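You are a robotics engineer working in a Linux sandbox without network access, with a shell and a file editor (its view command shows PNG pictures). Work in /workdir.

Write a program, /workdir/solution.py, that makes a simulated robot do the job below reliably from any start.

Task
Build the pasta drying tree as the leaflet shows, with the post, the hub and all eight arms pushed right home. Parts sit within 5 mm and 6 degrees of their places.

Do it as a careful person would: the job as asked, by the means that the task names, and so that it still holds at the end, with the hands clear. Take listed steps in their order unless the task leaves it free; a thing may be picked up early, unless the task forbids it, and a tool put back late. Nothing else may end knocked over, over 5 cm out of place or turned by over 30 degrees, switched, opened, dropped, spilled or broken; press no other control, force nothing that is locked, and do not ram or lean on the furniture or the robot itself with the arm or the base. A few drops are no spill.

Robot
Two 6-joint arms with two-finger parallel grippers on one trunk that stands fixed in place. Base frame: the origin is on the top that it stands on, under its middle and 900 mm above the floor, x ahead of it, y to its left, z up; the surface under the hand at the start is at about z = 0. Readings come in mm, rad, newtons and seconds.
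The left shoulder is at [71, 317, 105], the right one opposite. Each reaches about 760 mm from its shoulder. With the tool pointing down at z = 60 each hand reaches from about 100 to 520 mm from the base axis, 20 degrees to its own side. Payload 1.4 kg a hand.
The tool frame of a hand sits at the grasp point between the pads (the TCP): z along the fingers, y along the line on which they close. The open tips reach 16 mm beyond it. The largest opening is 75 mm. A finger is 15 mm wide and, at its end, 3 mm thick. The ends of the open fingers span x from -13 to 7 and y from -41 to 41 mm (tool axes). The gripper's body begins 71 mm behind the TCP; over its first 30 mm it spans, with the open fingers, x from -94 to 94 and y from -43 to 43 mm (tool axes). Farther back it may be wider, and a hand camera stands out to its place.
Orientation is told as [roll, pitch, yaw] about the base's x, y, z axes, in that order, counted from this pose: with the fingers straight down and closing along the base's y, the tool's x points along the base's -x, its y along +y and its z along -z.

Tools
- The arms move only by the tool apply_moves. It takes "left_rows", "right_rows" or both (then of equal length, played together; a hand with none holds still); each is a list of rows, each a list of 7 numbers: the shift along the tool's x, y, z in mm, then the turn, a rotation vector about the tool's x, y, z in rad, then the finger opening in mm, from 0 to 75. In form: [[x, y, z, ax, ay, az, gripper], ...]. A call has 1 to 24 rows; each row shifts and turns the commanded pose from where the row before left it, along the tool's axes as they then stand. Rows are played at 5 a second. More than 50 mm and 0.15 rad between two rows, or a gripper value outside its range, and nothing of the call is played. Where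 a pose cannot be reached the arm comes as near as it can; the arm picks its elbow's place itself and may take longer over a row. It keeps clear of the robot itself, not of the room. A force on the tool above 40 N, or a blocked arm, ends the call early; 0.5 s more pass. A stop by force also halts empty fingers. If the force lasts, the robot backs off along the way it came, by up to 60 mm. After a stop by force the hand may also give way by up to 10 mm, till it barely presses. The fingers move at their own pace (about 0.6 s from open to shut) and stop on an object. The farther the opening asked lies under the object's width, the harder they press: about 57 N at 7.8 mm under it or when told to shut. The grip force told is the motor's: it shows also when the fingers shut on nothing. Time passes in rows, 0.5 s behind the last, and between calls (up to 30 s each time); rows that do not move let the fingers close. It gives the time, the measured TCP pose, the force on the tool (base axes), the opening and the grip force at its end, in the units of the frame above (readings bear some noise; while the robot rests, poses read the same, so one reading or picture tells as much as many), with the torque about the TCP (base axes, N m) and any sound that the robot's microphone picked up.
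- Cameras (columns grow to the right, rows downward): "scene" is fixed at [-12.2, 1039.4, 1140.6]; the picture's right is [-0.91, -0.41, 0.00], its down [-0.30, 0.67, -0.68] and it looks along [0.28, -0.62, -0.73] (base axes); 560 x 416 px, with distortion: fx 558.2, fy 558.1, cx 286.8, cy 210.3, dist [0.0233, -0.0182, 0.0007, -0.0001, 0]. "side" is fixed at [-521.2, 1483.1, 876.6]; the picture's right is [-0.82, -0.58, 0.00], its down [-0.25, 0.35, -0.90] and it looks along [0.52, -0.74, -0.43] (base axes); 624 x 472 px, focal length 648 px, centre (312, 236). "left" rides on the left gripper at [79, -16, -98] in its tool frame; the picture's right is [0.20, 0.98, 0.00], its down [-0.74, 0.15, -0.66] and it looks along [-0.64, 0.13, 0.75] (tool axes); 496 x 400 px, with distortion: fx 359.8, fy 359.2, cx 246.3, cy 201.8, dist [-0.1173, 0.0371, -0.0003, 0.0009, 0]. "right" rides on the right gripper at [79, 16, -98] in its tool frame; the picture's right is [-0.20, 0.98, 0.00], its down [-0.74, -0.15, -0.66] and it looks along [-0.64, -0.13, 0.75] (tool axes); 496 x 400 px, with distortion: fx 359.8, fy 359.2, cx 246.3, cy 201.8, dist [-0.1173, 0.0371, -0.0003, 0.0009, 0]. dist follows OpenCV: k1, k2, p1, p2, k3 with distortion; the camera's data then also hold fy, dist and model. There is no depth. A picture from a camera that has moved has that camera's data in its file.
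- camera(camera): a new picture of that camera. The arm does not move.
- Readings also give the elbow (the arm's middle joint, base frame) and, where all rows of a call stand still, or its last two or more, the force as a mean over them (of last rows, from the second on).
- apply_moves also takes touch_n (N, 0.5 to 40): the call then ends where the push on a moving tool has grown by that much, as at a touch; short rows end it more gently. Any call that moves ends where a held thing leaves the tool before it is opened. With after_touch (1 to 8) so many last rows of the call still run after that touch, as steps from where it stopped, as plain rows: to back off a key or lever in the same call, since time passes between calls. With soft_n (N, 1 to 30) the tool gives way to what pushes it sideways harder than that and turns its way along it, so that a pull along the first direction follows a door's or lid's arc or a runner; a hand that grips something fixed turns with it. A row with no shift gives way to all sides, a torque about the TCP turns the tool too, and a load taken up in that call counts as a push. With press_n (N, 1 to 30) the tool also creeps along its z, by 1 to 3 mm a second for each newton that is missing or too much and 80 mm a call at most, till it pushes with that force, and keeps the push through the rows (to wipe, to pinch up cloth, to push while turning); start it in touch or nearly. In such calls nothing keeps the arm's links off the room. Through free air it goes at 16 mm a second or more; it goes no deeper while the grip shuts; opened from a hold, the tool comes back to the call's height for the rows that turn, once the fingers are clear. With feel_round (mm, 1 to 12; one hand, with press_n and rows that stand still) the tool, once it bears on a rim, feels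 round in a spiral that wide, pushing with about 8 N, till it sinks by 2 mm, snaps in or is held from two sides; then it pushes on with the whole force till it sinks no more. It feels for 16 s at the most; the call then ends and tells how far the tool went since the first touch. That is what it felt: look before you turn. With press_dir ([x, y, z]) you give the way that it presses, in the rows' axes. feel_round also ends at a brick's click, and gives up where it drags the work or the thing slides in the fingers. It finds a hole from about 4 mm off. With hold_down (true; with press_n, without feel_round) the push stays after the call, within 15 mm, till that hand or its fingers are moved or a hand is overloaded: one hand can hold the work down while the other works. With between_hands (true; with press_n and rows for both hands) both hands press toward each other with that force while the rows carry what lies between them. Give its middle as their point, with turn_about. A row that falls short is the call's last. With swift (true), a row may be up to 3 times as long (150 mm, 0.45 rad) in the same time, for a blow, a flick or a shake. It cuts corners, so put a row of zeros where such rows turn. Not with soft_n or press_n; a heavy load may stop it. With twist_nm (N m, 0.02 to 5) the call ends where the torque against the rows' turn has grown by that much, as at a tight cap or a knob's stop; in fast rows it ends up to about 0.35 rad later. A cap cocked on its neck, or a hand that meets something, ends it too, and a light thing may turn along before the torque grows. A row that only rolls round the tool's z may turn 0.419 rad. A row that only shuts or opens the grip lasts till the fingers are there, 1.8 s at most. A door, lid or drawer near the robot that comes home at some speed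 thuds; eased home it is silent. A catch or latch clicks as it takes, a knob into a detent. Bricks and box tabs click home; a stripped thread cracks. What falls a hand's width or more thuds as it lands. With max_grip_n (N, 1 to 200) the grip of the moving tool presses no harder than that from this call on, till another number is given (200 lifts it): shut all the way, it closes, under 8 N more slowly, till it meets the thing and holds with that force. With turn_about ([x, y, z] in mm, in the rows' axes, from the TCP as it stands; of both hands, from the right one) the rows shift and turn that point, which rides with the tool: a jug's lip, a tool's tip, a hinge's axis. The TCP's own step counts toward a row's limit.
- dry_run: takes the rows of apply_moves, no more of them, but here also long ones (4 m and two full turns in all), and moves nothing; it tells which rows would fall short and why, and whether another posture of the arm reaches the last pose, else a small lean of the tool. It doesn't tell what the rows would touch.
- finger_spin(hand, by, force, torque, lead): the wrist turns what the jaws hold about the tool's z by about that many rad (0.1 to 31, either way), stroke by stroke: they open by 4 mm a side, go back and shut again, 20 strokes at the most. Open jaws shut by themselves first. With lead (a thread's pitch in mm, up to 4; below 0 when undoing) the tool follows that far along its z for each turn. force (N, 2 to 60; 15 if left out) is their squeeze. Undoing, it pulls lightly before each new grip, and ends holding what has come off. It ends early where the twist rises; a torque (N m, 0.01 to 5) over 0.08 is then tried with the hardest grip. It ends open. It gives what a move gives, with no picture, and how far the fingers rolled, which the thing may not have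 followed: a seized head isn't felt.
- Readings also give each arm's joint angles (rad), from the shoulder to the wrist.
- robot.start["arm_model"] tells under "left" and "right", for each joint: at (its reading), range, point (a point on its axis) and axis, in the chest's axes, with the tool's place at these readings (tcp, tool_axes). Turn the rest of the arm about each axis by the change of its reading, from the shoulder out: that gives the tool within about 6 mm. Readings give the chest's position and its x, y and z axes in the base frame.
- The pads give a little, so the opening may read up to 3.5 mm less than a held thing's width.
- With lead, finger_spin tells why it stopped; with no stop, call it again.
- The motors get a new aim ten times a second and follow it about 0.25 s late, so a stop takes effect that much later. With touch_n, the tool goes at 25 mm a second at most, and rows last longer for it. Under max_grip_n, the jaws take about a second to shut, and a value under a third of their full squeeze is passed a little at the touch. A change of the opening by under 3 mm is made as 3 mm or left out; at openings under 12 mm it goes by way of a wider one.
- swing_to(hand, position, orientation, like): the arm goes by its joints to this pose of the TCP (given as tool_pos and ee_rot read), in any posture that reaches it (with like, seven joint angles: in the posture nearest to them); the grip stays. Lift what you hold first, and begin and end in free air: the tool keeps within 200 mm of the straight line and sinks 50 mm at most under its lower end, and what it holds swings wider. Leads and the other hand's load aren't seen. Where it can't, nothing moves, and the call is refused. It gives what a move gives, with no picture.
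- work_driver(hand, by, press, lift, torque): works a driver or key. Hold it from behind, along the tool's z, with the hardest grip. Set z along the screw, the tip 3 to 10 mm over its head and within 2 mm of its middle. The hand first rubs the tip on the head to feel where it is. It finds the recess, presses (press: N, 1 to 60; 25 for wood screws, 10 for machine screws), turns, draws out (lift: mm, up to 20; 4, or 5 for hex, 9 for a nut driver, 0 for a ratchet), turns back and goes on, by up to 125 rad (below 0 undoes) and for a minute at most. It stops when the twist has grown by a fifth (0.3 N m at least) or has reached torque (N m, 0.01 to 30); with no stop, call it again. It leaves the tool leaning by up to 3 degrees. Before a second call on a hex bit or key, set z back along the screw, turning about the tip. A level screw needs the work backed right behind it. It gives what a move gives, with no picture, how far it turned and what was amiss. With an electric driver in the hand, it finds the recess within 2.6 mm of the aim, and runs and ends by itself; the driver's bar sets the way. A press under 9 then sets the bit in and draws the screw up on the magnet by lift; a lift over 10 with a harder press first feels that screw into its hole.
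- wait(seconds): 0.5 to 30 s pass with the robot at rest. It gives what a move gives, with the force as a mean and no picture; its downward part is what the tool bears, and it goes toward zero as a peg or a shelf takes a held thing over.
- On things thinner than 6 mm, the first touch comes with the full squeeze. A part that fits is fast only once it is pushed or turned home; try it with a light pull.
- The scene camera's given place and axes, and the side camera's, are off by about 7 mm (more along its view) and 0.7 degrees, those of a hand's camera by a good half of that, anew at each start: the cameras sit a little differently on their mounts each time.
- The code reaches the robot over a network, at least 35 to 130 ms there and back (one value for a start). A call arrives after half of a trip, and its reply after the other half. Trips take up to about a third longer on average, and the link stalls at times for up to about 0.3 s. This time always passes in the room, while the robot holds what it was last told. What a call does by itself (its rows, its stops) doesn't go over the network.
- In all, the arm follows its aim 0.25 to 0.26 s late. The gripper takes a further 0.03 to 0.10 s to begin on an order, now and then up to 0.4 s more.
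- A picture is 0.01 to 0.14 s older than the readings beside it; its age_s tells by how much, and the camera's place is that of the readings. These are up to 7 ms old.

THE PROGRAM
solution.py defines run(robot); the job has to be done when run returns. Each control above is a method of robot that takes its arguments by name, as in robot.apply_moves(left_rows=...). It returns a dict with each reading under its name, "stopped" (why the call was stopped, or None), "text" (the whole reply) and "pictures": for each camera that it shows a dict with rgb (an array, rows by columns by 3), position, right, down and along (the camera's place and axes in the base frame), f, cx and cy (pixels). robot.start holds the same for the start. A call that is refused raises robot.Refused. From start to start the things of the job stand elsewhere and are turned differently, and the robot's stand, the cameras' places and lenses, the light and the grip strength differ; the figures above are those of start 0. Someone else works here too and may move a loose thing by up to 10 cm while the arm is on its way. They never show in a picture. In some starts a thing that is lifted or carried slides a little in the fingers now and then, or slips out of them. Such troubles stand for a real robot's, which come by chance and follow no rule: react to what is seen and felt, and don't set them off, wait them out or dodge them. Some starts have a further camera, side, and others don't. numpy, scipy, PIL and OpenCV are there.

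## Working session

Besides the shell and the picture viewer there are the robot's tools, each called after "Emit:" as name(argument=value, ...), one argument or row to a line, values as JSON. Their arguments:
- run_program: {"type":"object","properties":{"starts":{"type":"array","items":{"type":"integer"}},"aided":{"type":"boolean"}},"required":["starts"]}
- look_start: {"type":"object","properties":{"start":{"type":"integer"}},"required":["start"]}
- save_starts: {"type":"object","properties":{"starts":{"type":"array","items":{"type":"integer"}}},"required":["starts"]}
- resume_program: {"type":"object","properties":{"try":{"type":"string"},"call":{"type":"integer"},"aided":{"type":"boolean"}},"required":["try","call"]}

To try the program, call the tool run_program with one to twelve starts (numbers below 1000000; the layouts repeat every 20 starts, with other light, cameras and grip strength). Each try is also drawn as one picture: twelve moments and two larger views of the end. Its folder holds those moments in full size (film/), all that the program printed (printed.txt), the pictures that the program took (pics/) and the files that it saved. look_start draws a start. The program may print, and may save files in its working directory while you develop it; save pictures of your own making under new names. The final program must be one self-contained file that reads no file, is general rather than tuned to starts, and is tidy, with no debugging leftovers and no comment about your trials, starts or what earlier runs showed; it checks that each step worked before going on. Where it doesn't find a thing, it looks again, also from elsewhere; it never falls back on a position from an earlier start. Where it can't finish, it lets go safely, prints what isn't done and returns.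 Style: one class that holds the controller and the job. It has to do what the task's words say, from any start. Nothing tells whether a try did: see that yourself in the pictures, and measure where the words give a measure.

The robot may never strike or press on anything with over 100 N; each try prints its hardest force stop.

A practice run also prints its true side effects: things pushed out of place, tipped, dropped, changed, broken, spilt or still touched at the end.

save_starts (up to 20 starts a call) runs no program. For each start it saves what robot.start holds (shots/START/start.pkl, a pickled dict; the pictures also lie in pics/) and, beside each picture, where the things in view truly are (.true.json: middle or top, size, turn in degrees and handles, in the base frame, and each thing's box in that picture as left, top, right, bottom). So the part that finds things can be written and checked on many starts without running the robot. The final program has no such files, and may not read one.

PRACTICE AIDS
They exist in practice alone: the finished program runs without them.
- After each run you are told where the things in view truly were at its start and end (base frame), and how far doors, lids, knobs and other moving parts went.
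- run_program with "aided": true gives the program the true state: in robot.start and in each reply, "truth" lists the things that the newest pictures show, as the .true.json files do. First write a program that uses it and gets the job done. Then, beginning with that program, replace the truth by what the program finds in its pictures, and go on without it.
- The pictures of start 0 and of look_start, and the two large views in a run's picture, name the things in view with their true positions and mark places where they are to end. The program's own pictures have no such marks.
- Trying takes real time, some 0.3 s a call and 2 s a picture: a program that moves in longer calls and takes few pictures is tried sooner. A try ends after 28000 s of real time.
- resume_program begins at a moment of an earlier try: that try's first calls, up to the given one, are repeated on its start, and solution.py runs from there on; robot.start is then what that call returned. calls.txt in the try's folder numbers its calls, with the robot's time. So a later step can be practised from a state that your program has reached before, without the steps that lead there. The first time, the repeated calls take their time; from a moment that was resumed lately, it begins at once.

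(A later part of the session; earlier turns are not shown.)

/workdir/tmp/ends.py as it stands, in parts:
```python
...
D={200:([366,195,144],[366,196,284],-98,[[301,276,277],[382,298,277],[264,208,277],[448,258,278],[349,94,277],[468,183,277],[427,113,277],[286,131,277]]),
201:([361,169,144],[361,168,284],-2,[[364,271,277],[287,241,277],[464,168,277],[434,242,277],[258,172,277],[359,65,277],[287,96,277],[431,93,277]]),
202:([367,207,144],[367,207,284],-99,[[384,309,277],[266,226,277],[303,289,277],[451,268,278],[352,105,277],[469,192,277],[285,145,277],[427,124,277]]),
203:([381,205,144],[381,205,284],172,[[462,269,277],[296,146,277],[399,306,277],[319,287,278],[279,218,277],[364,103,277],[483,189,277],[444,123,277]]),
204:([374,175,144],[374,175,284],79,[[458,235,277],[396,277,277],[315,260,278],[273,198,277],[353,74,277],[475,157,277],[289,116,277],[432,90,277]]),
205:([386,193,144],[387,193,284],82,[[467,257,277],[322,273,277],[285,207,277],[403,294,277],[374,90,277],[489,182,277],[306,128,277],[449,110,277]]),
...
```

View /workdir/start0/pics/000_scene.png

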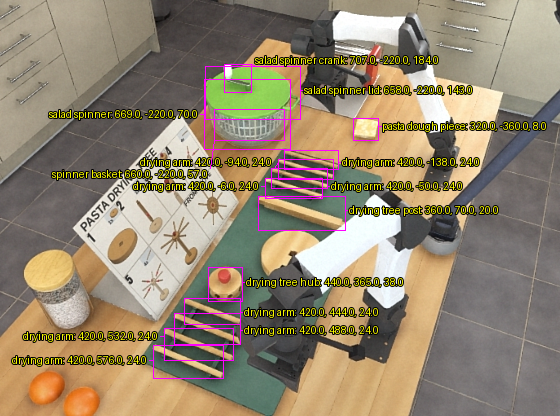

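```bash
cd /workdir; cat src/0_head.py; wc -l src/*
```

```text
"""Builds the pasta drying tree: post into foot, hub onto post, a cross of arms, then four more.

The robot's readings are some degrees off, so one Kalman filter holds the errors of both robot
arms and the poses of all parts, and fits the parts' outlines to every hand-camera picture. One
hand puts a part in while the other hand's camera watches it. The tree's arms are called rods
here. Lengths are in mm, angles in rad.
"""
import re
from types import SimpleNamespace

import cv2
import numpy as np
from numpy import pi, radians
from numpy.linalg import inv, norm
from scipy.optimize import linear_sum_assignment
from scipy.spatial.transform import Rotation

X, Y, Z = np.eye(3)
Rec = type('Rec', (SimpleNamespace,), {'__eq__': object.__eq__})  # a record, equal to itself alone


def pose(R=np.eye(3), p=(0, 0, 0)):
    """4 x 4 transform; like the helpers below it also takes stacks."""
    R, p = np.asarray(R, float), np.asarray(p, float)
    T = np.zeros(np.broadcast_shapes(R.shape[:-2], p.shape[:-1]) + (4, 4))
    T[..., :3, :3], T[..., :3, 3], T[..., 3, 3] = R, p, 1
    return T


def shift(p):
    return pose(p=p)


def spin(axis, angle):
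    """Turn about X, Y or Z."""
    k = int(np.argmax(axis))
    i, j = (k + 1) % 3, (k + 2) % 3
    T = np.zeros(np.shape(angle) + (4, 4))
    T[..., k, k] = T[..., 3, 3] = 1
    T[..., i, i] = T[..., j, j] = np.cos(angle)
    T[..., j, i], T[..., i, j] = np.sin(angle), -np.sin(angle)
    return T


def twist(v):
    """Transform from a shift and a rotation vector."""
    v = np.array(v, float)
    return pose(Rotation.from_rotvec(v[..., 3:]).as_matrix(), v[..., :3])


def untwist(T):
    return np.concatenate([T[..., :3, 3], Rotation.from_matrix(T[..., :3, :3]).as_rotvec()], -1)


def screw(T):
    """Maps a small twist in frame T to the same motion in the base frame."""
    R = T[:3, :3]
    return np.block([[R, np.cross(np.eye(3), T[:3, 3]) @ R], [np.zeros((3, 3)), R]])


def carry(T, points):
    return np.asarray(points, float) @ T[..., :3, :3].swapaxes(-1, -2) + T[..., None, :3, 3]


def unit(v):
    return v / (norm(v, axis=-1, keepdims=True) + 1e-12)


def wrap(angle, period=2 * pi):
    return (angle + period / 2) % period - period / 2


def upward(T):
    """The turn about its z that brings a frame's x up."""
    return np.arctan2(T[2, 1], T[2, 0])


def gather(records, *keys):
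    return [np.concatenate([getattr(record, key) for record in records]) for key in keys]


def beads(a, b, radius):
    """Spheres (x, y, z, radius) strung from a to b."""
    n = int(np.ceil(norm(np.subtract(b, a)) / max(1.1 * radius, 10))) + 1
    return np.c_[np.linspace(a, b, n), np.full(n, radius)]


def carry_balls(T, balls):
    radii = np.broadcast_to(balls[:, 3:], T.shape[:-2] + (len(balls), 1))
    return np.concatenate([carry(T, balls[:, :3]), radii], -1)


def ring(radius, z, n):
    a = np.arange(n) * 2 * pi / n
    return np.c_[radius * np.cos(a), radius * np.sin(a), np.full(n, z)]


def square(half, z):
    return np.array([[half, half, z], [-half, half, z], [-half, -half, z], [half, -half, z]])


def disc(radius, z0, z1, bevel, n=48):
    """Corners of a cylinder with rounded rims."""
    steps = [(bevel, 0), (0.3 * bevel, 0.3 * bevel), (0, bevel)]
    return np.vstack([ring(radius - a, z, n) for a, b in steps for z in (z0 + b, z1 - b)])


def bar(half, z0, z1, bevel):
    """Corners of a square bar with bevelled edges."""
    low = half - bevel
    return np.vstack([square(1, z + s * dz) * [a, b, 1] for z, s in ((z0, 1), (z1, -1))
                      for a, b, dz in ((low, low, 0), (half, low, bevel), (low, half, bevel))])


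def bar_grips(depth, alongs):
    """Tool poses on a bar that lies with its x up."""
    along, pitch, flip = np.reshape(np.meshgrid(alongs, np.arange(-52.5, 53, 7.5), (0, pi)), (3, -1))
    return shift(depth * X + np.outer(along, Z)) @ spin(Y, -pi / 2 - radians(pitch)) @ spin(Z, flip)


def knob_grips():
    heading, pitch = radians(np.reshape(np.meshgrid(np.arange(0, 45, 7.5), (45, 50, 55, 60)), (2, -1)))
    return shift(53 * Z) @ spin(Z, heading) @ spin(Y, pi - pitch)


DOWN = spin(Y, pi)

# The kit. Each part goes into its seat along its own -z, by its depth, with the point lead ahead.
# It is sighted hover out of its seat, and under its push the hand and the tree yield by give.
BOARD = 8.0
FOOT_HEIGHT = 26.0
SHOULDER, TENON = 110.0, 20.0
HUB_RADIUS, HUB_HEIGHT, HOLE_LEVEL, HOLE_DEPTH = 40.0, 34.0, 18.4, 22.0
KNOB_LEVEL = 51.0
ROD_HALF = 85.0
DROOP = radians(2.8)  # of a rod that rests in its hole
HOLE_FRAMES = (spin(Z, np.arange(8) * pi / 4) @ shift([HUB_RADIUS, 0, HOLE_LEVEL])
               @ spin(Y, radians(82)))
RACK_RAILS = np.vstack([beads([-6, -30, z], [-6, 30, z], 9.5) for z in (-55, 55)])  # about a rod
KIT = {
    'foot': Rec(solids=[('wood', disc(80, 0, FOOT_HEIGHT, 2, 96))],
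                holes=[(shift(FOOT_HEIGHT * Z), square(8.3, -0.6))],
                hull=[(80, 0, FOOT_HEIGHT)], balls=np.c_[ring(66, 13, 24), np.full(24, 14)], lead=0),
    'post': Rec(solids=[('wood', bar(12, -SHOULDER, SHOULDER, 1.1)),
                        ('wood', bar(8.2, SHOULDER, SHOULDER + TENON, 0.8)),
                        ('wood', bar(8.2, -SHOULDER - TENON, -SHOULDER, 0.8))],
                holes=[], hull=[(15, -130, 130)], balls=beads(-117 * Z, 117 * Z, 15),
                grips=bar_grips(6.5, (-30, -15, 0, 15, 30, 50, 70, 85, 100)), width=24, opening=55,
                lead=-SHOULDER - TENON, depth=TENON, hover=95, give=4),
    'hub': Rec(solids=[('wood', disc(HUB_RADIUS, 0, HUB_HEIGHT, 2.2)),
                       ('red', np.vstack([ring(11, 42, 32), disc(15, 44, 60, 2.8, 32)])),
                       ('mask', disc(11, HUB_HEIGHT, 43, 0, 12))],
               holes=[(T, ring(6.25, -1.8, 16)) for T in HOLE_FRAMES] + [(DOWN, square(8.3, -0.6))],
               hull=[(HUB_RADIUS, 0, HUB_HEIGHT), (15, HUB_HEIGHT, 60)],
               balls=np.c_[ring(24, 17, 8), np.full(8, 19)],
               grips=knob_grips(), width=30, opening=55, lead=0, depth=TENON, hover=42, give=4),
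    'rod': Rec(solids=[('wood', disc(6, -ROD_HALF, ROD_HALF, 1.5, 24))],
               holes=[], hull=[(6, -ROD_HALF, ROD_HALF)], balls=beads(-80 * Z, 80 * Z, 7),
               grips=bar_grips(5, (-24, -12, 0, 12, 24, 36)), width=12, opening=42,
               lead=-ROD_HALF, depth=HOLE_DEPTH, hover=44, give=7),
}

# The robot.
WORKPLACE = shift([380, 190, BOARD]) @ spin(Z, radians(-10))  # where the hands get at all eight holes
USUAL_TINT = np.array([1.09, 1, 0.89])  # of the fingers, in warm kitchen light
JOINTS = [0, 1, 3, 4, 5, 6]
AXES = [Z, Y, Y, Y, Z, X]
LEVERS = np.array([400, 450, 350, 240, 170, 110.0])  # mm of hand travel per rad
MASSES = [(1, 1.24, [132, 0, 0]), (2, 0.85, [126, 0, 0]), (3, 0.46, [52, 0, 30]),
          (4, 0.35, [25, 0, 0]), (6, 0.65, [-38, 0, -85])]  # frame, kg, centre
# Sections of a finger: x from, x to, inner and outer face (from the opening), z.
FINGER = [(-5.6, 6.5, 0.2, 3.0, 16), (-28.8, 6.8, 0.8, 7.6, -11.2), (-62, 7, 3.3, 23.5, -50),
          (-80, 8, 3.3, 26, -71)]
# Spread of an arm's errors. Per joint: offset, give per N m, play under gravity, play by the
# way it last moved, and a rest that changes with posture. Then base, camera mount, edge bias.
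ARM_ERRORS = np.r_[radians([1.2, 1.2, 1.2, 2.2, 2.2, 2.2]),
                   radians([0.05, 0.08, 0.08, 0.2, 0.35, 0.6]), radians([0.15] * 6),
                   radians([0.05] * 6), radians([0.05, 0.05, 0.05, 0.12, 0.12, 0.12]),
                   [8] * 3, radians([0.6] * 3), 2.6, 2.6, 4.2, radians([0.25] * 3), 0.2]
USUAL_ERRORS = np.r_[np.zeros(6), radians([0, 0.04, 0.04, 0.45, 0.75, 0.3]),
                     radians([0, 0, 0, 0.1, 0.15, 0.05]), radians([-0.09, -0.04, 0, 0, 0, -0.02]),
                     np.zeros(19)]
DRIFT, BASE, MOUNT, BIAS = np.arange(24, 30), np.arange(30, 36), np.arange(36, 42), 42


class TreeBuilder:
    """The controller and the job."""

    def __init__(self, robot):
        self.robot = robot
        self.rng = np.random.default_rng(0)
        self.size = 0
        self.left, self.right = self.arms = [self.make_arm(name) for name in ('left', 'right')]
        kinds = ['foot', 'post', 'hub'] + ['rod'] * 8
        self.parts = [Rec(kind=kind, slots=self.reserve(6), T=None, parent=None, last=None, origin=None,
                          absent=0) for kind in kinds]
        self.foot, self.post, self.hub, *self.rods = self.parts
        self.places, self.job, self.shunned = self.make_places(), None, []
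        self.cov = np.zeros((self.size, self.size))
        for arm in self.arms:
            self.cov[arm.slots, arm.slots] = ARM_ERRORS ** 2
        self.bench = np.array([[0, -250], [450, 620.0]])  # corners of the area free of clutter
        self.note(robot.start)

    def reserve(self, n):
        """Indices of n new entries in the filter's state."""
        self.size += n
        return np.arange(self.size - n, self.size)

  209 src/0_head.py
  182 src/1_kin.py
  492 src/2_vis.py
  246 src/3_move.py
  637 src/4_job.py
 1766 total
```

```bash
cd /workdir; cat >> tmp/ends.py <<'E'
print()
for n,(p,h,y,R) in D.items():
    d=np.array(R)-h; a=np.degrees(np.arctan2(d[:,1],d[:,0])); r=np.hypot(d[:,0],d[:,1])
    az=(a-y+22.5)%45-22.5; o=np.argsort(a)
    print(n,y,' '.join('%5.0f:%+4.1f/%d'%(a[i],np.radians(az[i])*r[i],d[i,2]) for i in o))
E
python tmp/ends.py | tail -13
```

```text
200 -98  -141:+3.8/-7   -99:-2.6/-7   -54:-1.2/-7    -7:+1.3/-7    37:+0.2/-6    81:-1.6/-7   129:+3.8/-7   173:+2.3/-7
201 -2  -136:+2.2/-7   -91:+1.6/-7   -47:+0.0/-7     0:+3.6/-7    45:+4.3/-7    88:+0.6/-7   135:+4.3/-7   178:-0.4/-7
202 -99  -143:+2.0/-7   -98:+1.1/-7   -54:-0.2/-7    -8:+1.1/-7    36:-0.0/-6    81:-0.8/-7   128:+3.6/-7   169:-3.0/-7
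203 172  -145:-4.0/-7   -99:-2.6/-7   -52:+1.0/-7    -9:-1.6/-7    38:+2.4/-7    80:-3.8/-7   127:+0.2/-6   173:+1.3/-7
204 79  -145:+1.4/-7  -102:-1.3/-7   -56:+0.6/-7   -10:+1.6/-7    36:+2.8/-7    78:-2.1/-7   125:+1.4/-6   167:-3.3/-7
205 82  -141:+3.2/-7   -97:+1.5/-7   -53:-0.4/-7    -6:+3.3/-7    39:+3.0/-7    81:-1.8/-7   129:+3.8/-7   172:+0.3/-7
206 -98  -141:+3.0/-7   -97:+2.3/-7   -54:-1.2/-7    -7:+2.5/-7    39:+3.2/-7    80:-3.6/-7   128:+1.0/-6   172:+0.3/-7
207 -10  -143:+3.8/-7   -99:+1.0/-7   -54:+1.0/-7   -11:-2.2/-7    36:+1.8/-6    79:-2.2/-7   127:+3.8/-7   171:+2.0/-7
208 -16  -154:-4.9/-7  -106:+0.4/-7   -62:-2.1/-7   -16:-0.9/-7    29:+0.1/-6    72:-3.7/-7   120:+2.7/-7   163:-1.3/-7
209 -100  -146:-1.2/-7  -101:-1.2/-7   -54:+1.8/-7    -8:+3.1/-7    36:+1.8/-6    79:-1.2/-7   127:+3.8/-7   170:+0.8/-7
210 -98  -143:+0.2/-7   -98:+0.3/-7   -52:+2.4/-7    -7:+1.3/-7    38:+1.0/-6    81:-2.6/-7   128:+2.4/-7   173:+2.3/-7
211 -100  -143:+3.2/-7  -100:-0.0/-7   -54:+1.0/-7   -12:-3.1/-7    36:+1.0/-6    78:-3.1/-7   127:+3.8/-7   168:-3.1/-7
```

```bash
cd /workdir; cat src/4_job.py
```

```text
    # ---------------------------------------------------------------- finding the parts

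    def scan(self, arm, patches):
        """Looks down on patches of the bench, as long as some part is missing."""
        if arm.held:
            return
        for x, y in patches:
            if len(self.known()) < len(self.parts):
                points = [[x + dx, y + dy, 20] for dx in (-150, -70, 0, 70, 150) for dy in (-55, 0, 55)]
                self.view(arm, points, 310, lambda rays: np.arccos(-rays[:, 2]))
        self.park(arm)

    def rise(self):
        """Learns from the own fingers how each camera sits, and lifts both hands off the bench."""
        for arm in self.arms:
            self.fit(self.shot(arm, self.robot.start['pictures'][arm.name]), [arm])
            self.follow(arm, np.array([arm.q - [0, 0.6, 0, 0, 0, 0]]), 25)

    def survey(self):
        """Finds the parts, and with them the errors of both arms."""
        self.scan(self.left, [(375, y) for y in (540, 420, 300, 180)])
        self.scan(self.right, [(375, y) for y in (230, 110, -10, -130)])
        self.search()

    def measure_bench(self):
        """The area that is free of clutter ends a hand's width beyond the rods' places."""
        for rod in self.rods:
            if rod.T is not None and rod.parent is None:
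                rod.origin = self.where(rod)
        spots = np.array([rod.origin[:3, 3] for rod in self.rods if rod.origin is not None])
        if len(spots) > 4:
            self.bench = np.array([[0, spots[:, 1].min() - 115],
                                   [np.median(spots[:, 0]) + ROD_HALF + 30, spots[:, 1].max() + 115]])

    @staticmethod
    def racked(T):
        """Whether a loose rod with this pose lies in a rack."""
        return T[2, 3] > BOARD + 11

    def search(self):
        """Looks for missing parts round their last places, then all over, from new places each time."""
        for part in self.parts:
            if part.T is None and part.last is not None:
                arm = min(self.arms, key=lambda arm: (bool(arm.held), norm(arm.links[0][:3, 3] - part.last)))
                self.scan(arm, [(min(part.last[0], 400), part.last[1] + dy) for dy in (0, -90, 90)])
        for x in (400, 280):
            aside = self.rng.uniform(-50, 50)
            self.scan(self.left, [(x, y + aside) for y in range(600, 150, -110)])
            self.scan(self.right, [(x, y + aside) for y in range(-170, 280, 110)])

    def require(self, *parts):
        """Makes sure that the places of these parts are known."""
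        if any(part.T is None for part in parts):
            self.search()
        for part in parts:
            if part.T is None:
                raise RuntimeError(f'the {part.kind} is not to be seen')

    # ---------------------------------------------------------------- choosing what comes next

    def make_places(self):
        """Where parts belong, with the leaflet's step. A place has several seats that look the
        same. The hub's holes don't tell how its socket is turned, so it has a row for each case."""
        turns = spin(Z, np.arange(8) * pi / 4)
        places = [('post', self.foot, 2, turns[None, ::2] @ shift((FOOT_HEIGHT + SHOULDER) * Z)),
                  ('hub', self.post, 3, np.array([turns[::2], turns[1::2]]) @ shift(SHOULDER * Z))]
        rolls = spin(Z, radians([[180 + turn for turn in sorted(range(-120, 121, 12), key=abs)]]))
        places += [('rod', self.hub, 4 + k % 2, T @ shift((ROD_HALF - HOLE_DEPTH) * Z) @ rolls)
                   for k, T in enumerate(HOLE_FRAMES)]
        return [Rec(kind=kind, base=base, step=step, seats=seats, part=None, home=False, pushes=0,
                    trust=np.ones(2)) for kind, base, step, seats in places]

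    def turns(self, part):
        """Renamings of a loose part's axes that leave it looking the same. Bars get their x up."""
        if part.kind == 'hub':
            return spin(Z, np.arange(8) * pi / 4)
        roll = upward(self.where(part))
        return spin(Z, roll - wrap(roll, pi / 2) * (part.kind == 'post')) @ spin(X, np.array([0, pi]))

    def rods_by(self, step, but=None):
        """Spheres round the rods that will be in the hub by the end of a step."""
        seats = [place.seats[0, 0] for place in self.places[2:] if place.step <= step and place is not but]
        return carry_balls(self.where(self.hub) @ np.array(seats), KIT['rod'].balls).reshape(-1, 4) if seats else ()

    def grasp_pose(self, part, grips):
        """Tool poses for grips on a part, raised where the fingertips would touch the ground."""
        tools = self.where(part) @ grips
        ground = min(BOARD, self.where(part)[2, 3] - 6) + 1.5
        tips = carry(tools, square(1, 16) * [6.5, KIT[part.kind].opening / 2, 1])[..., 2].min(-1)
        return shift((ground - tips).clip(0)[..., None] * Z) @ tools

    def pick_room(self, arm, part, step):
        """Room for taking a loose part up, for each of its turns and grips. Grasps that are like
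        one that has failed come last."""
        kit, turns = KIT[part.kind], self.turns(part)
        tools = self.grasp_pose(part, turns[:, None] @ kit.grips)
        loose = [other for other in self.known() if other.parent is None and other.kind == 'rod']
        room = self.margin(arm, np.stack([tools, tools @ shift(-70 * Z), shift(60 * Z) @ tools], -3),
                           ignore=loose + [part], width=kit.opening, alone=True, extra=self.rods_by(step))
        hand = self.hand_balls(arm, kit.opening)
        hands = carry_balls(tools, hand)
        close = np.minimum(self.part_gap(hands, [part]), self.part_gap(hands[..., hand[:, 2] < -70, :]) - 8)
        if part.kind == 'rod' and self.racked(self.where(part)):
            close = np.minimum(close, self.between(hands, carry_balls(self.where(part) @ turns[0], RACK_RAILS)))
        room = np.minimum(room, 15 * close)
        if part.kind == 'post':  # held far from its middle, it may sag in the fingers
            room = np.minimum(room, 400 / (abs(kit.grips[:, 2, 3]) + 1))
        for T in self.shunned:
            like = norm((tools - T)[..., :3, :] * [50, 50, 50, 1], axis=(-1, -2)) < 25
            room[like] = np.minimum(room[like], 3 + room[like] / 10)
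        return room

    def seat_room(self, arm, place, seats, grips, back=35):
        """Room for putting a part in and drawing the hand back, for these seats and grips."""
        kit, seats = KIT[place.kind], self.where(place.base) @ seats
        stops = [seats @ shift(out * Z) @ grips for out in (-kit.give, max(kit.depth + 14, 0.6 * kit.hover))]
        room = self.margin(arm, np.stack(stops + [seats @ grips @ shift(-back * Z)], -3), width=kit.width + 22,
                           ignore=[place.part, place.base if place.kind == 'hub' else None], alone=True,
                           extra=self.rods_by(place.step, place))
        if place.kind == 'rod':  # close to its own shoulder, the other hand can hardly watch
            apart = norm((seats - self.other(arm).links[0])[..., :2, 3], axis=-1)
            room = np.minimum(room, (apart / 2 - 110).clip(2))
        return room

    def grip_rooms(self, place):
        """Room for putting a part into a place, for each hand and grip."""
        grips = KIT[place.kind].grips[:, None, None]
        return np.array([self.seat_room(arm, place, place.seats, grips) for arm in self.arms]).max(3).min(2)

    def choose(self):
        """The next job in the leaflet's order, for the part nearest to the tree. All rods are
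        matched with holes, arms and grips at once, so that none is left without room."""
        first = min((place for place in self.places if not place.part), key=lambda place: place.step)
        places = [place for place in self.places if place.kind == first.kind and not place.part]
        if any(part.T is None for part in self.parts if part.kind == first.kind):
            self.search()
        self.require(first.base)
        self.measure_bench()
        parts = [part for part in self.known() if part.kind == first.kind and part.parent is None]
        if not parts:
            raise RuntimeError(f'there is no {first.kind} to be seen')
        parts.sort(key=lambda part: norm((self.where(part) - self.where(self.foot))[:3, 3]))
        grips = KIT[first.kind].grips
        picks = {step: np.array([[self.pick_room(arm, part, 0 if (part, step) == (parts[0], first.step) else step)
                                  for arm in self.arms] for part in parts])
                 for step in {place.step for place in places}}
        rooms = []
        for place in places:
            pick, seat = picks[place.step], self.grip_rooms(place)[:, None]
            room = np.minimum(pick, seat) + 0.1 * np.minimum(pick + seat, 60)
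            rooms.append(np.minimum(room, 3 + (room - 3) * place.trust[:, None, None]))
        best = np.max(rooms, (2, 3, 4))
        matched = list(zip(*linear_sum_assignment(np.exp(-best.clip(-50) / 5))))
        stand, astray = self.places[0], norm((self.where(self.foot) - WORKPLACE)[:2, 3]) > 25
        if stand.home and stand.pushes < 4 and astray and min(best[pair] for pair in matched) < 7:
            stand.pushes += 1
            return self.choose_again(stand)  # which draws the tree back to the workplace
        pairs = [(i, k) for i, k in np.argwhere(best > 3) if places[i].step == first.step]
        if pairs:
            i, k = min(pairs, key=lambda pair: (pair not in matched, pair[1], -best[pair]))
            place, part, room = places[i], parts[k], rooms[i][k]
        else:  # the part is first laid down somewhere else
            place, part, room = first, parts[0], picks[first.step][0]
        if room.max() < 3:
            self.forget(part)  # so that it is looked at afresh
            raise RuntimeError(f'no hand can take the {part.kind} up')
        side, turn, grip = np.unravel_index(room.argmax(), room.shape)
        self.attach(part, None, self.turns(part)[turn])
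        self.tell('job', part.kind, self.parts.index(part), self.where(part)[:3, 3], 'place', self.places.index(place), self.arms[side].name, grips[grip][:3, 3], grips[grip][:3, 2], 'direct' if pairs else 'DETOUR', room.max().round(1))
        return Rec(part=part, place=place, arm=self.arms[side], grip=grips[grip], seat=None, setbacks=0,
                   detour=not pairs, again=False)

    def choose_again(self, place):
        """The job of pushing a part home that stands out of its seat."""
        part, grips = place.part, KIT[place.kind].grips
        rooms = np.array([self.seat_room(arm, place, place.seats[0], grips[:, None], 70) for arm in self.arms])
        if rooms.max() < 3:
            raise RuntimeError(f'no hand can get at the {part.kind} to push it home')
        side, grip, seat = np.unravel_index(rooms.argmax(), rooms.shape)
        self.attach(part, place.base, spin(Z, untwist(inv(part.T) @ place.seats[0, seat])[5]))
        place.home = False
        self.tell('job again', part.kind, self.places.index(place), self.arms[side].name, rooms.max())
        return Rec(part=part, place=place, arm=self.arms[side], grip=grips[grip], seat=place.seats[0, seat],
                   setbacks=0, detour=False, again=True)

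    def tell(self, *words):
        pass

    # ---------------------------------------------------------------- picking

    def pick(self, job):
        """Takes the job's part, looking twice on the way that it is still there, and lifts a loose one."""
        arm, part, kit, start = job.arm, job.part, KIT[job.part.kind], self.where(job.part)
        loose = part.parent is None
        self.park(self.other(arm))
        self.fingers(arm, kit.opening if loose else kit.width + 22)
        self.go(arm, self.aim(arm, self.grasp_pose(part, job.grip) @ shift(-70 * Z)))
        for back in (28, 4):
            self.look(arm)
            if part.T is None or norm((self.where(part) - start)[:3] * [60, 60, 60, 1]) > 22:
                raise RuntimeError(f'the {part.kind} has been moved')
            self.slide(arm, self.grasp_pose(part, job.grip) @ shift(-back * Z), 10)
        self.servo(arm, self.grasp_pose(part, job.grip))
        if loose:
            part.origin, job.grasp = self.where(part), self.where(arm)
        self.take(job)
        if loose:
            self.slide(arm, shift(60 * Z) @ self.where(arm))
            self.shake(part, 1)
            self.look(arm)

    def take(self, job):
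        """Shuts the fingers, which bring the part into their middle plane."""
        arm, part, opening = job.arm, job.part, job.arm.grip
        self.fingers(arm, 0)
        if abs(arm.width - KIT[part.kind].width + 1) > 3:
            self.shunned.append(self.where(arm))
            self.fingers(arm, opening)
            self.slide(arm, self.where(arm) @ shift(-50 * Z))
            self.shake(part, 3)
            self.look(arm)
            raise RuntimeError(f'the fingers missed the {part.kind}')
        slip = untwist(inv(self.where(arm)) @ self.where(part) @ job.grip) * [1, 0, 1, 0, 1, 0]
        self.put(part, arm, twist(slip) @ inv(job.grip), 0, 0)
        self.loosen(part, [2, 0.25, 2], [0.6, 2, 0.6], about=job.grip)
        arm.held, job.place.part = part, None

    def free_spots(self, part):
        """Poses in which a held part could lie on the board, nearest first to where it came from."""
        kit, ((_, y0), (x1, y1)) = KIT[part.kind], self.bench
        ways = np.mgrid[-240:121:24, -288:289:24, :1].reshape(3, -1).T
        spots = shift(ways[np.argsort(norm(ways, axis=1))]) @ part.origin
        spots[1:, 2, 3] = BOARD + (part.kind != 'hub') * kit.width / 2
        balls = carry_balls(spots, kit.balls)
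        free = ((balls[..., :2] > [x1 - 310, y0 + 80]) & (balls[..., :2] < [x1 - 20, y1 - 80])).all((1, 2))
        for rod in self.rods:
            if rod.origin is not None and self.racked(rod.origin):
                free &= self.between(balls, carry_balls(rod.origin @ spin(Z, upward(rod.origin)), RACK_RAILS)) > 5
        free[0] = True
        free &= self.part_gap(balls) > 6
        return spots[free] if free.any() else spots[:1]

    def choose_spot(self, job):
        """The nearest spot for the held part from which a hand can well bring it to its place."""
        part, place, options = job.part, job.place, []
        seat = 0 if place.base.T is None else self.grip_rooms(place)[:, None]
        for spot in self.free_spots(part):
            spots = spot @ inv(place.seats[0, 0]) @ place.seats[0]
            tools = spots @ inv(part.T)
            room = self.margin(job.arm, shift(np.outer([30, 50], Z)) @ tools[:, None], alone=True)
            later = -99
            if room.max() > 6:
                lying = Rec(kind=part.kind, parent=None, T=spot)
                later = np.minimum([self.pick_room(arm, lying, place.step) for arm in self.arms], seat).max()
            options.append((min(room.max(), 6), later, spots[(room.clip(None, 12) - tools[:, 2, 2]).argmax()]))
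            if later > (9 if len(options) > 1 or job.detour else 3):
< truncated lines 258-332 >
...t, job.place.base, dislike, extra)
        if job.place.base.T is None or norm((self.where(job.place.base) - base)[:3] * [20, 20, 20, 1]) > 25:
            raise RuntimeError(f'the {job.place.base.kind} has been moved')
        return seen

    def find_socket(self, job):
        """Looks under the held hub to learn how its square socket is turned."""
        for _ in range(4):
            if self.hub in self.assist(job, lambda rays: 3 * abs(rays[:, 2] - 0.62)):
                poses = self.hub.T @ spin(Z, np.array([0, pi / 4]))
                lead = self.best_pose(self.snap(self.other(job.arm)), self.hub, poses)
                self.tell('   socket', lead)
                if lead > 0.012:
                    return
        raise RuntimeError("the hub's socket is not to be seen")

    def sight(self, job):
        """Looks from two or more sides, till the part's place against its base is well known."""
        part, base, used, good = job.part, job.place.base, [np.zeros(3)], 0
        low, high = {'post': (-0.7, -0.35), 'hub': (-0.05, 0.5), 'rod': (-1, 0.6)}[part.kind]

        def dislike(rays):
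            C = self.doubt(part, base, [1, 1, 0.5])
            return (np.einsum('ni,ij,nj->n', rays, C, rays) / np.trace(C)
                    + 0.6 * (rays @ self.where(part)[:3, 2]) ** 2 + ((rays @ np.transpose(used)) ** 6).sum(1)
                    + 4 * abs(rays[:, 2] - rays[:, 2].clip(low, high)))

        for k in range(6):
            seen = self.assist(job, dislike)
            used.append(unit(self.seat_pose(job)[:3, 3] - self.eye(self.other(job.arm))[:3, 3]))
            good += part in seen and base in seen
            spread = np.sqrt(np.linalg.eigvalsh(self.doubt(part, base, [1, 1, 0.5])).max())
            self.tell('   sight', used[-1], good, round(spread, 2), self.miss(part, job.place))
            if good >= 2 and spread < 0.5 + 0.1 * k and part in seen and base in seen:
                return
        raise RuntimeError(f'the {part.kind} and its place are not seen well enough')

    def approach(self, job, out, tolerance):
        """Brings the part onto its way in, this far out of its seat. The joints stick and slip,
        so it asks for less the longer it takes."""
        for k in range(12):
            self.servo(job.arm, self.tool_for(job, out))
            if norm(self.miss(job.part, job.place)[:2]) < tolerance * (1 + (k / 8) ** 2):
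                return
        raise RuntimeError(f'the {job.part.kind} does not come into line')

    def line_up(self, job):
        """Brings the held part right in front of its seat."""
        arm, part, kit, job.again = job.arm, job.part, KIT[job.part.kind], False
        if part is self.hub:
            self.hover(job, kit.hover + 13)
            self.find_socket(job)
        self.hover(job, kit.hover)
        self.shake(part, 1.5)
        self.look(arm)
        self.sight(job)
        if self.seat_room(arm, job.place, job.seat[None], inv(part.T)) <= 0:
            raise RuntimeError(f'there is no room to push the {part.kind} home')
        self.slide(arm, self.tool_for(job, kit.depth + 16), 8)
        self.approach(job, kit.depth + 8, 1.5)
        self.shake(part, 0.5)
        for eye in (self.other(arm), arm):
            self.look(eye)
            if job.place.base.T is None or job.place.base.absent or part.absent:
                raise RuntimeError(f'the {part.kind} or its place has shifted')
        self.approach(job, kit.depth + 3.5, 0.7)
        self.tell('   ready', self.miss(part, job.place))

    # ---------------------------------------------------------------- putting in

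    def engaged(self, job):
        """Whether the held part's leading end is in its seat, or against the rim."""
        if job.seat is None or job.place.base.T is None:
            return False
        miss = self.miss(job.part, job.place)
        return norm(miss[:2]) < 15 and -15 < miss[2] < KIT[job.part.kind].depth + 1

    def wiggle(self, job, out, stuck=False):
        """Moves the part along its seat's axis till it is this far out, swaying it in a figure of
        eight. The tree is so light that a part which rubs would tip it over rather than slide.
        A part that is stuck sways wider, and a square joint is then also turned to and fro."""
        arm, seat = job.arm, self.seat_pose(job)
        start = (inv(seat) @ self.frames(arm, arm.goal)[6] @ job.part.T)[2, 3]
        turn = radians(6) * (stuck and job.part.kind != 'rod')
        cycles = max(round(abs(out - start) / 3.2), 5 if turn else 3)
        t = np.arange(1, 8 * cycles + 1) / 8
        sway = (1.4 if stuck and not turn else 1) * np.c_[2.5 * np.sin(2 * pi * t), 2 * np.sin(pi * t), 0 * t]
        sway = sway @ (self.where(job.place.base) @ job.place.seats[0, 0])[:3, :3].T
        way = shift(np.outer(start + (out - start) * t / cycles, Z)) @ spin(Z, turn * np.sin(2 * pi * t / cycles))
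        q = self.aim(arm, shift(sway) @ seat @ way @ inv(job.part.T))
        q = np.vstack([arm.goal, q[self.slack(arm, q) > 0]])
        arm.goal = q[-1]
        self.play(arm, np.clip(np.vstack([q, q[-1]]) + arm.trim, *arm.limits + [[0.004], [-0.004]]))

    def lag(self, job):
        """How far the part is out of its seat while it leans on the tree. The filter isn't told."""
        before, tree = self.snapshot(), self.family(self.foot)
        for part in tree[:3]:
            self.loosen(part, 2 if part is self.foot else 0.2, 1.5, shift(KIT[part.kind].lead * Z))
        self.loosen(job.part, [1.5, 1.5, 1], 1)
        seen = self.fit(self.snap(self.other(job.arm)), tree + [job.part])[0]
        lag = self.miss(job.part, job.place)
        self.restore(before)
        self.tell('   lag', lag, self.miss(job.part, job.place), job.part in seen, job.place.base in seen)
        return lag[2]

    def enter(self, job):
        """Pushes the part past the rim, then home, and tells whether it is well in. How deep it
        sits is seen best when it has been let go."""
        kit = KIT[job.part.kind]
        stages = [(kit.depth - 7 - kit.give, kit.depth - 5, kit.depth - 4), (-kit.give, 2.5, kit.depth - 12)]
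        if job.again:
            self.wiggle(job, -kit.give - 1, stuck=True)
        for out, good, worst in stages:
            if self.miss(job.part, job.place)[2] > out + 3:
                self.wiggle(job, out)
                if self.lag(job) > good:
                    self.wiggle(job, out - 2, stuck=True)
                    if self.lag(job) > worst:
                        return False
        self.slide(job.arm, self.tool_for(job, -1), 4)
        return True

    def back_out(self, job):
        self.wiggle(job, KIT[job.part.kind].depth + 8)
        self.settle(4)

    def rest(self, place, out=0, turn=0):
        """Takes a part to rest in its seat, this far out and turned this far within the joint's play."""
        part, rod = place.part, place.kind == 'rod'
        lead = shift((KIT[place.kind].lead + 10) * Z)
        T = lead @ spin(Y, -DROOP) @ inv(lead) if rod else spin(Z, np.clip(wrap(turn, pi / 2), -0.03, 0.03))
        self.put(part, place.base, place.seats[0, 0] @ shift(out * Z) @ T, 0, 0)
        self.loosen(part, 0.3, [1.2, 1.2, 0] if rod else [0.4, 0.4, 1], lead)

    def settle(self, mm):
        """After a push the tree stands upright again, but may have slid, and turned in its joints."""
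        self.shake(self.foot, mm)
        for place in self.places[:2]:
            if place.home:
                self.rest(place, turn=untwist(inv(place.seats[0, 0]) @ place.part.T)[5])

    def draw_foot(self, job):
        """Slides and turns the foot, by its post, as near to the workplace as there is room."""
        foot, shares = self.where(self.foot), np.linspace(0.2, 1, 5)
        turn = np.clip(wrap(untwist(inv(foot) @ WORKPLACE)[5], pi / 2), -0.3, 0.3)
        x, y, turned = np.mgrid[-100:151:10, -150:151:10, 0:2].reshape(3, -1)
        ways = np.c_[x, y, 0 * x]
        cost = norm(ways - (WORKPLACE - foot)[:3, 3], axis=1) + np.hypot(x, y) / 10 - 200 * abs(turn) * turned
        for k in np.argsort(cost):
            if norm(ways[k]) < 15 and abs(turn * turned[k]) < 0.05:
                return
            feet = shift(np.outer(shares, ways[k])) @ foot @ spin(Z, shares * turn * turned[k])
            rims = carry_balls(feet, KIT['foot'].balls)
            gaps, tools = self.part_gap(rims, [self.foot]), feet @ inv(foot) @ self.where(job.arm)
            tools = np.concatenate([tools, tools[-1:] @ shift(-35 * Z)])
            if (gaps.min() > min(gaps[0] - 1, 35) and gaps[-1] > 15
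                    and rims[-1, :, 0].max() < self.bench[1, 0] - 35
                    and self.margin(job.arm, tools, width=55, ignore=[self.foot], alone=True) > 8):
                break
        self.park(self.other(job.arm))
        self.foot.T = feet[-1]
        self.loosen(self.foot, [4, 4, 0], 0.9 * Z)
        self.slide(job.arm, self.tool_for(job, 0), 3)

    def let_go(self, job):
        """Leaves the part in its seat and draws the hand back."""
        arm, part, place, kit = job.arm, job.part, job.place, KIT[job.part.kind]
        arm.held, place.part, self.job = None, part, None
        place.pushes += 1
        self.rest(place)
        self.settle(1.5)
        self.fingers(arm, kit.width + 22)
        self.slide(arm, self.where(arm) @ shift(-35 * Z), 6)

    def give_up(self, job):
        """Leaves the held part in its seat if it is well in, and else lays it back on the bench."""
        if self.engaged(job):
            if self.lag(job) < KIT[job.part.kind].depth - 12:
                return self.let_go(job)
            self.back_out(job)
        self.set_down(job)

    # ---------------------------------------------------------------- checking

    def inspect(self, places):
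        """Looks till it is known how deep the parts sit in these places. A part that is gone is
        forgotten. One that stands out gets another push, which is the job that this gives."""
        used, confirmed = [np.zeros(3)], []

        def spread(place):
            return np.sqrt(np.trace(self.doubt(place.part, place.base, Z))) + (place.part not in confirmed)

        def dislike(rays):
            return (2 * (rays @ self.where(worst.part)[:3, 2]) ** 2 + ((rays @ np.transpose(used)) ** 6).sum(1)
                    + 3 * abs(rays[:, 2] - rays[:, 2].clip(*(-0.6, -0.35) if worst.kind == 'post' else (-1, 0.7))))

        for place in places:
            if place.kind == 'rod':
                self.rest(place, max(self.miss(place.part, place)[2], 0))
            self.loosen(place.part, 3 * Z, 0)
        arms = sorted(self.arms, key=lambda arm: norm(self.eye(arm)[:3, 3] - self.where(places[0].part)[:3, 3]))
        for k in range(5 + len(places)):
            worst, arm = max(places, key=spread), arms[(k + 1) % 2]
            if spread(worst) < 0.8:
                break
            confirmed += self.watch(arm, worst.part, worst.base, dislike) if k else self.look(arm)
            used.append(unit(self.where(worst.part)[:3, 3] - self.eye(arm)[:3, 3]))
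        job = None
        for place in places:
            out = self.miss(place.part, place)[2] + 2 * max(spread(place) - 1.5, 0)
            self.tell('   inspect', self.places.index(place), k, round(out, 1), round(spread(place), 2), place.part.absent)
            if place.part.absent > 2 and not place.base.absent:
                self.forget(place.part)
                place.part = None
            elif out < (2.6 if place.kind == 'rod' else 3.2):
                place.home = True
            elif place.pushes < 4:
                job = job or self.choose_again(place)
            elif out < 5:
                place.home = True
            else:
                raise RuntimeError(f'the {place.kind} does not go right home')
        return job

    # ---------------------------------------------------------------- the whole job

    def advance(self):
        """Checks the parts put in last, or brings one more part into its place."""
        unchecked = [place for place in self.places if place.part and not place.home]
        if unchecked and not self.job:
            self.job = self.inspect(unchecked)
            return
        job = self.job = self.job or self.choose()
        if not job.arm.held:
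            self.pick(job)
        if job.detour:
            return self.set_down(job)
        if job.setbacks > 2:
            job.place.trust[self.arms.index(job.arm)] /= 10  # the other hand may do better
            return self.give_up(job)
        for _ in range(3):
            if not self.engaged(job):
                self.line_up(job)
            if self.enter(job):
                if job.part is self.post:
                    self.draw_foot(job)
                return self.let_go(job)
            self.back_out(job)
        raise RuntimeError(f'the {job.part.kind} does not go in')

    def recover(self):
        """After a setback: sees whether the part is still in the fingers."""
        self.note(self.robot.wait(seconds=1))
        job = self.job
        if job and job.arm.held and job.arm.width < KIT[job.part.kind].width - 5:
            if self.engaged(job):
                return self.let_go(job)
            self.forget(job.part)
            job.arm.held = None
        if job and job.arm.held:
            job.setbacks += 1
        else:
            self.job = None

    def attempt(self, step, *arguments):
        """Runs a step. If that goes wrong, it tells so and clears up."""
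        for action in (lambda: step(*arguments), self.recover):
            try:
                return action()
            except Exception as trouble:
                print(f'Setback: {trouble}.')
                self.tell('trouble', trouble)

    def work(self):
        """Goes on till all parts are home, or nothing more has been gained for some time."""
        most, idle = 0, 0
        while (count := sum(place.home for place in self.places)) < len(self.places) and idle < 14:
            most, idle = max(count, most), (idle + 1) * (count <= most)
            self.attempt(self.advance)

    def free_hands(self):
        if self.job and self.job.arm.held:
            self.give_up(self.job)
        for arm in self.arms:
            self.park(arm)

    def build(self):
        self.attempt(self.rise)
        self.attempt(self.survey)
        if len(self.known()) < len(self.parts):
            self.attempt(self.survey)
        self.work()
        if all(place.home for place in self.places):
            for place in self.places[2:]:  # the later rods may have shaken earlier ones loose
                place.home = False
            self.work()
        for _ in range(3):
            self.attempt(self.free_hands)
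        undone = [place.kind for place in self.places if not place.home]
        if undone:
            print('Not home: ' + ', '.join(f'{undone.count(kind)} x {kind}' for kind in KIT if kind in undone) + '.')


def run(robot):
    TreeBuilder(robot).build()
```

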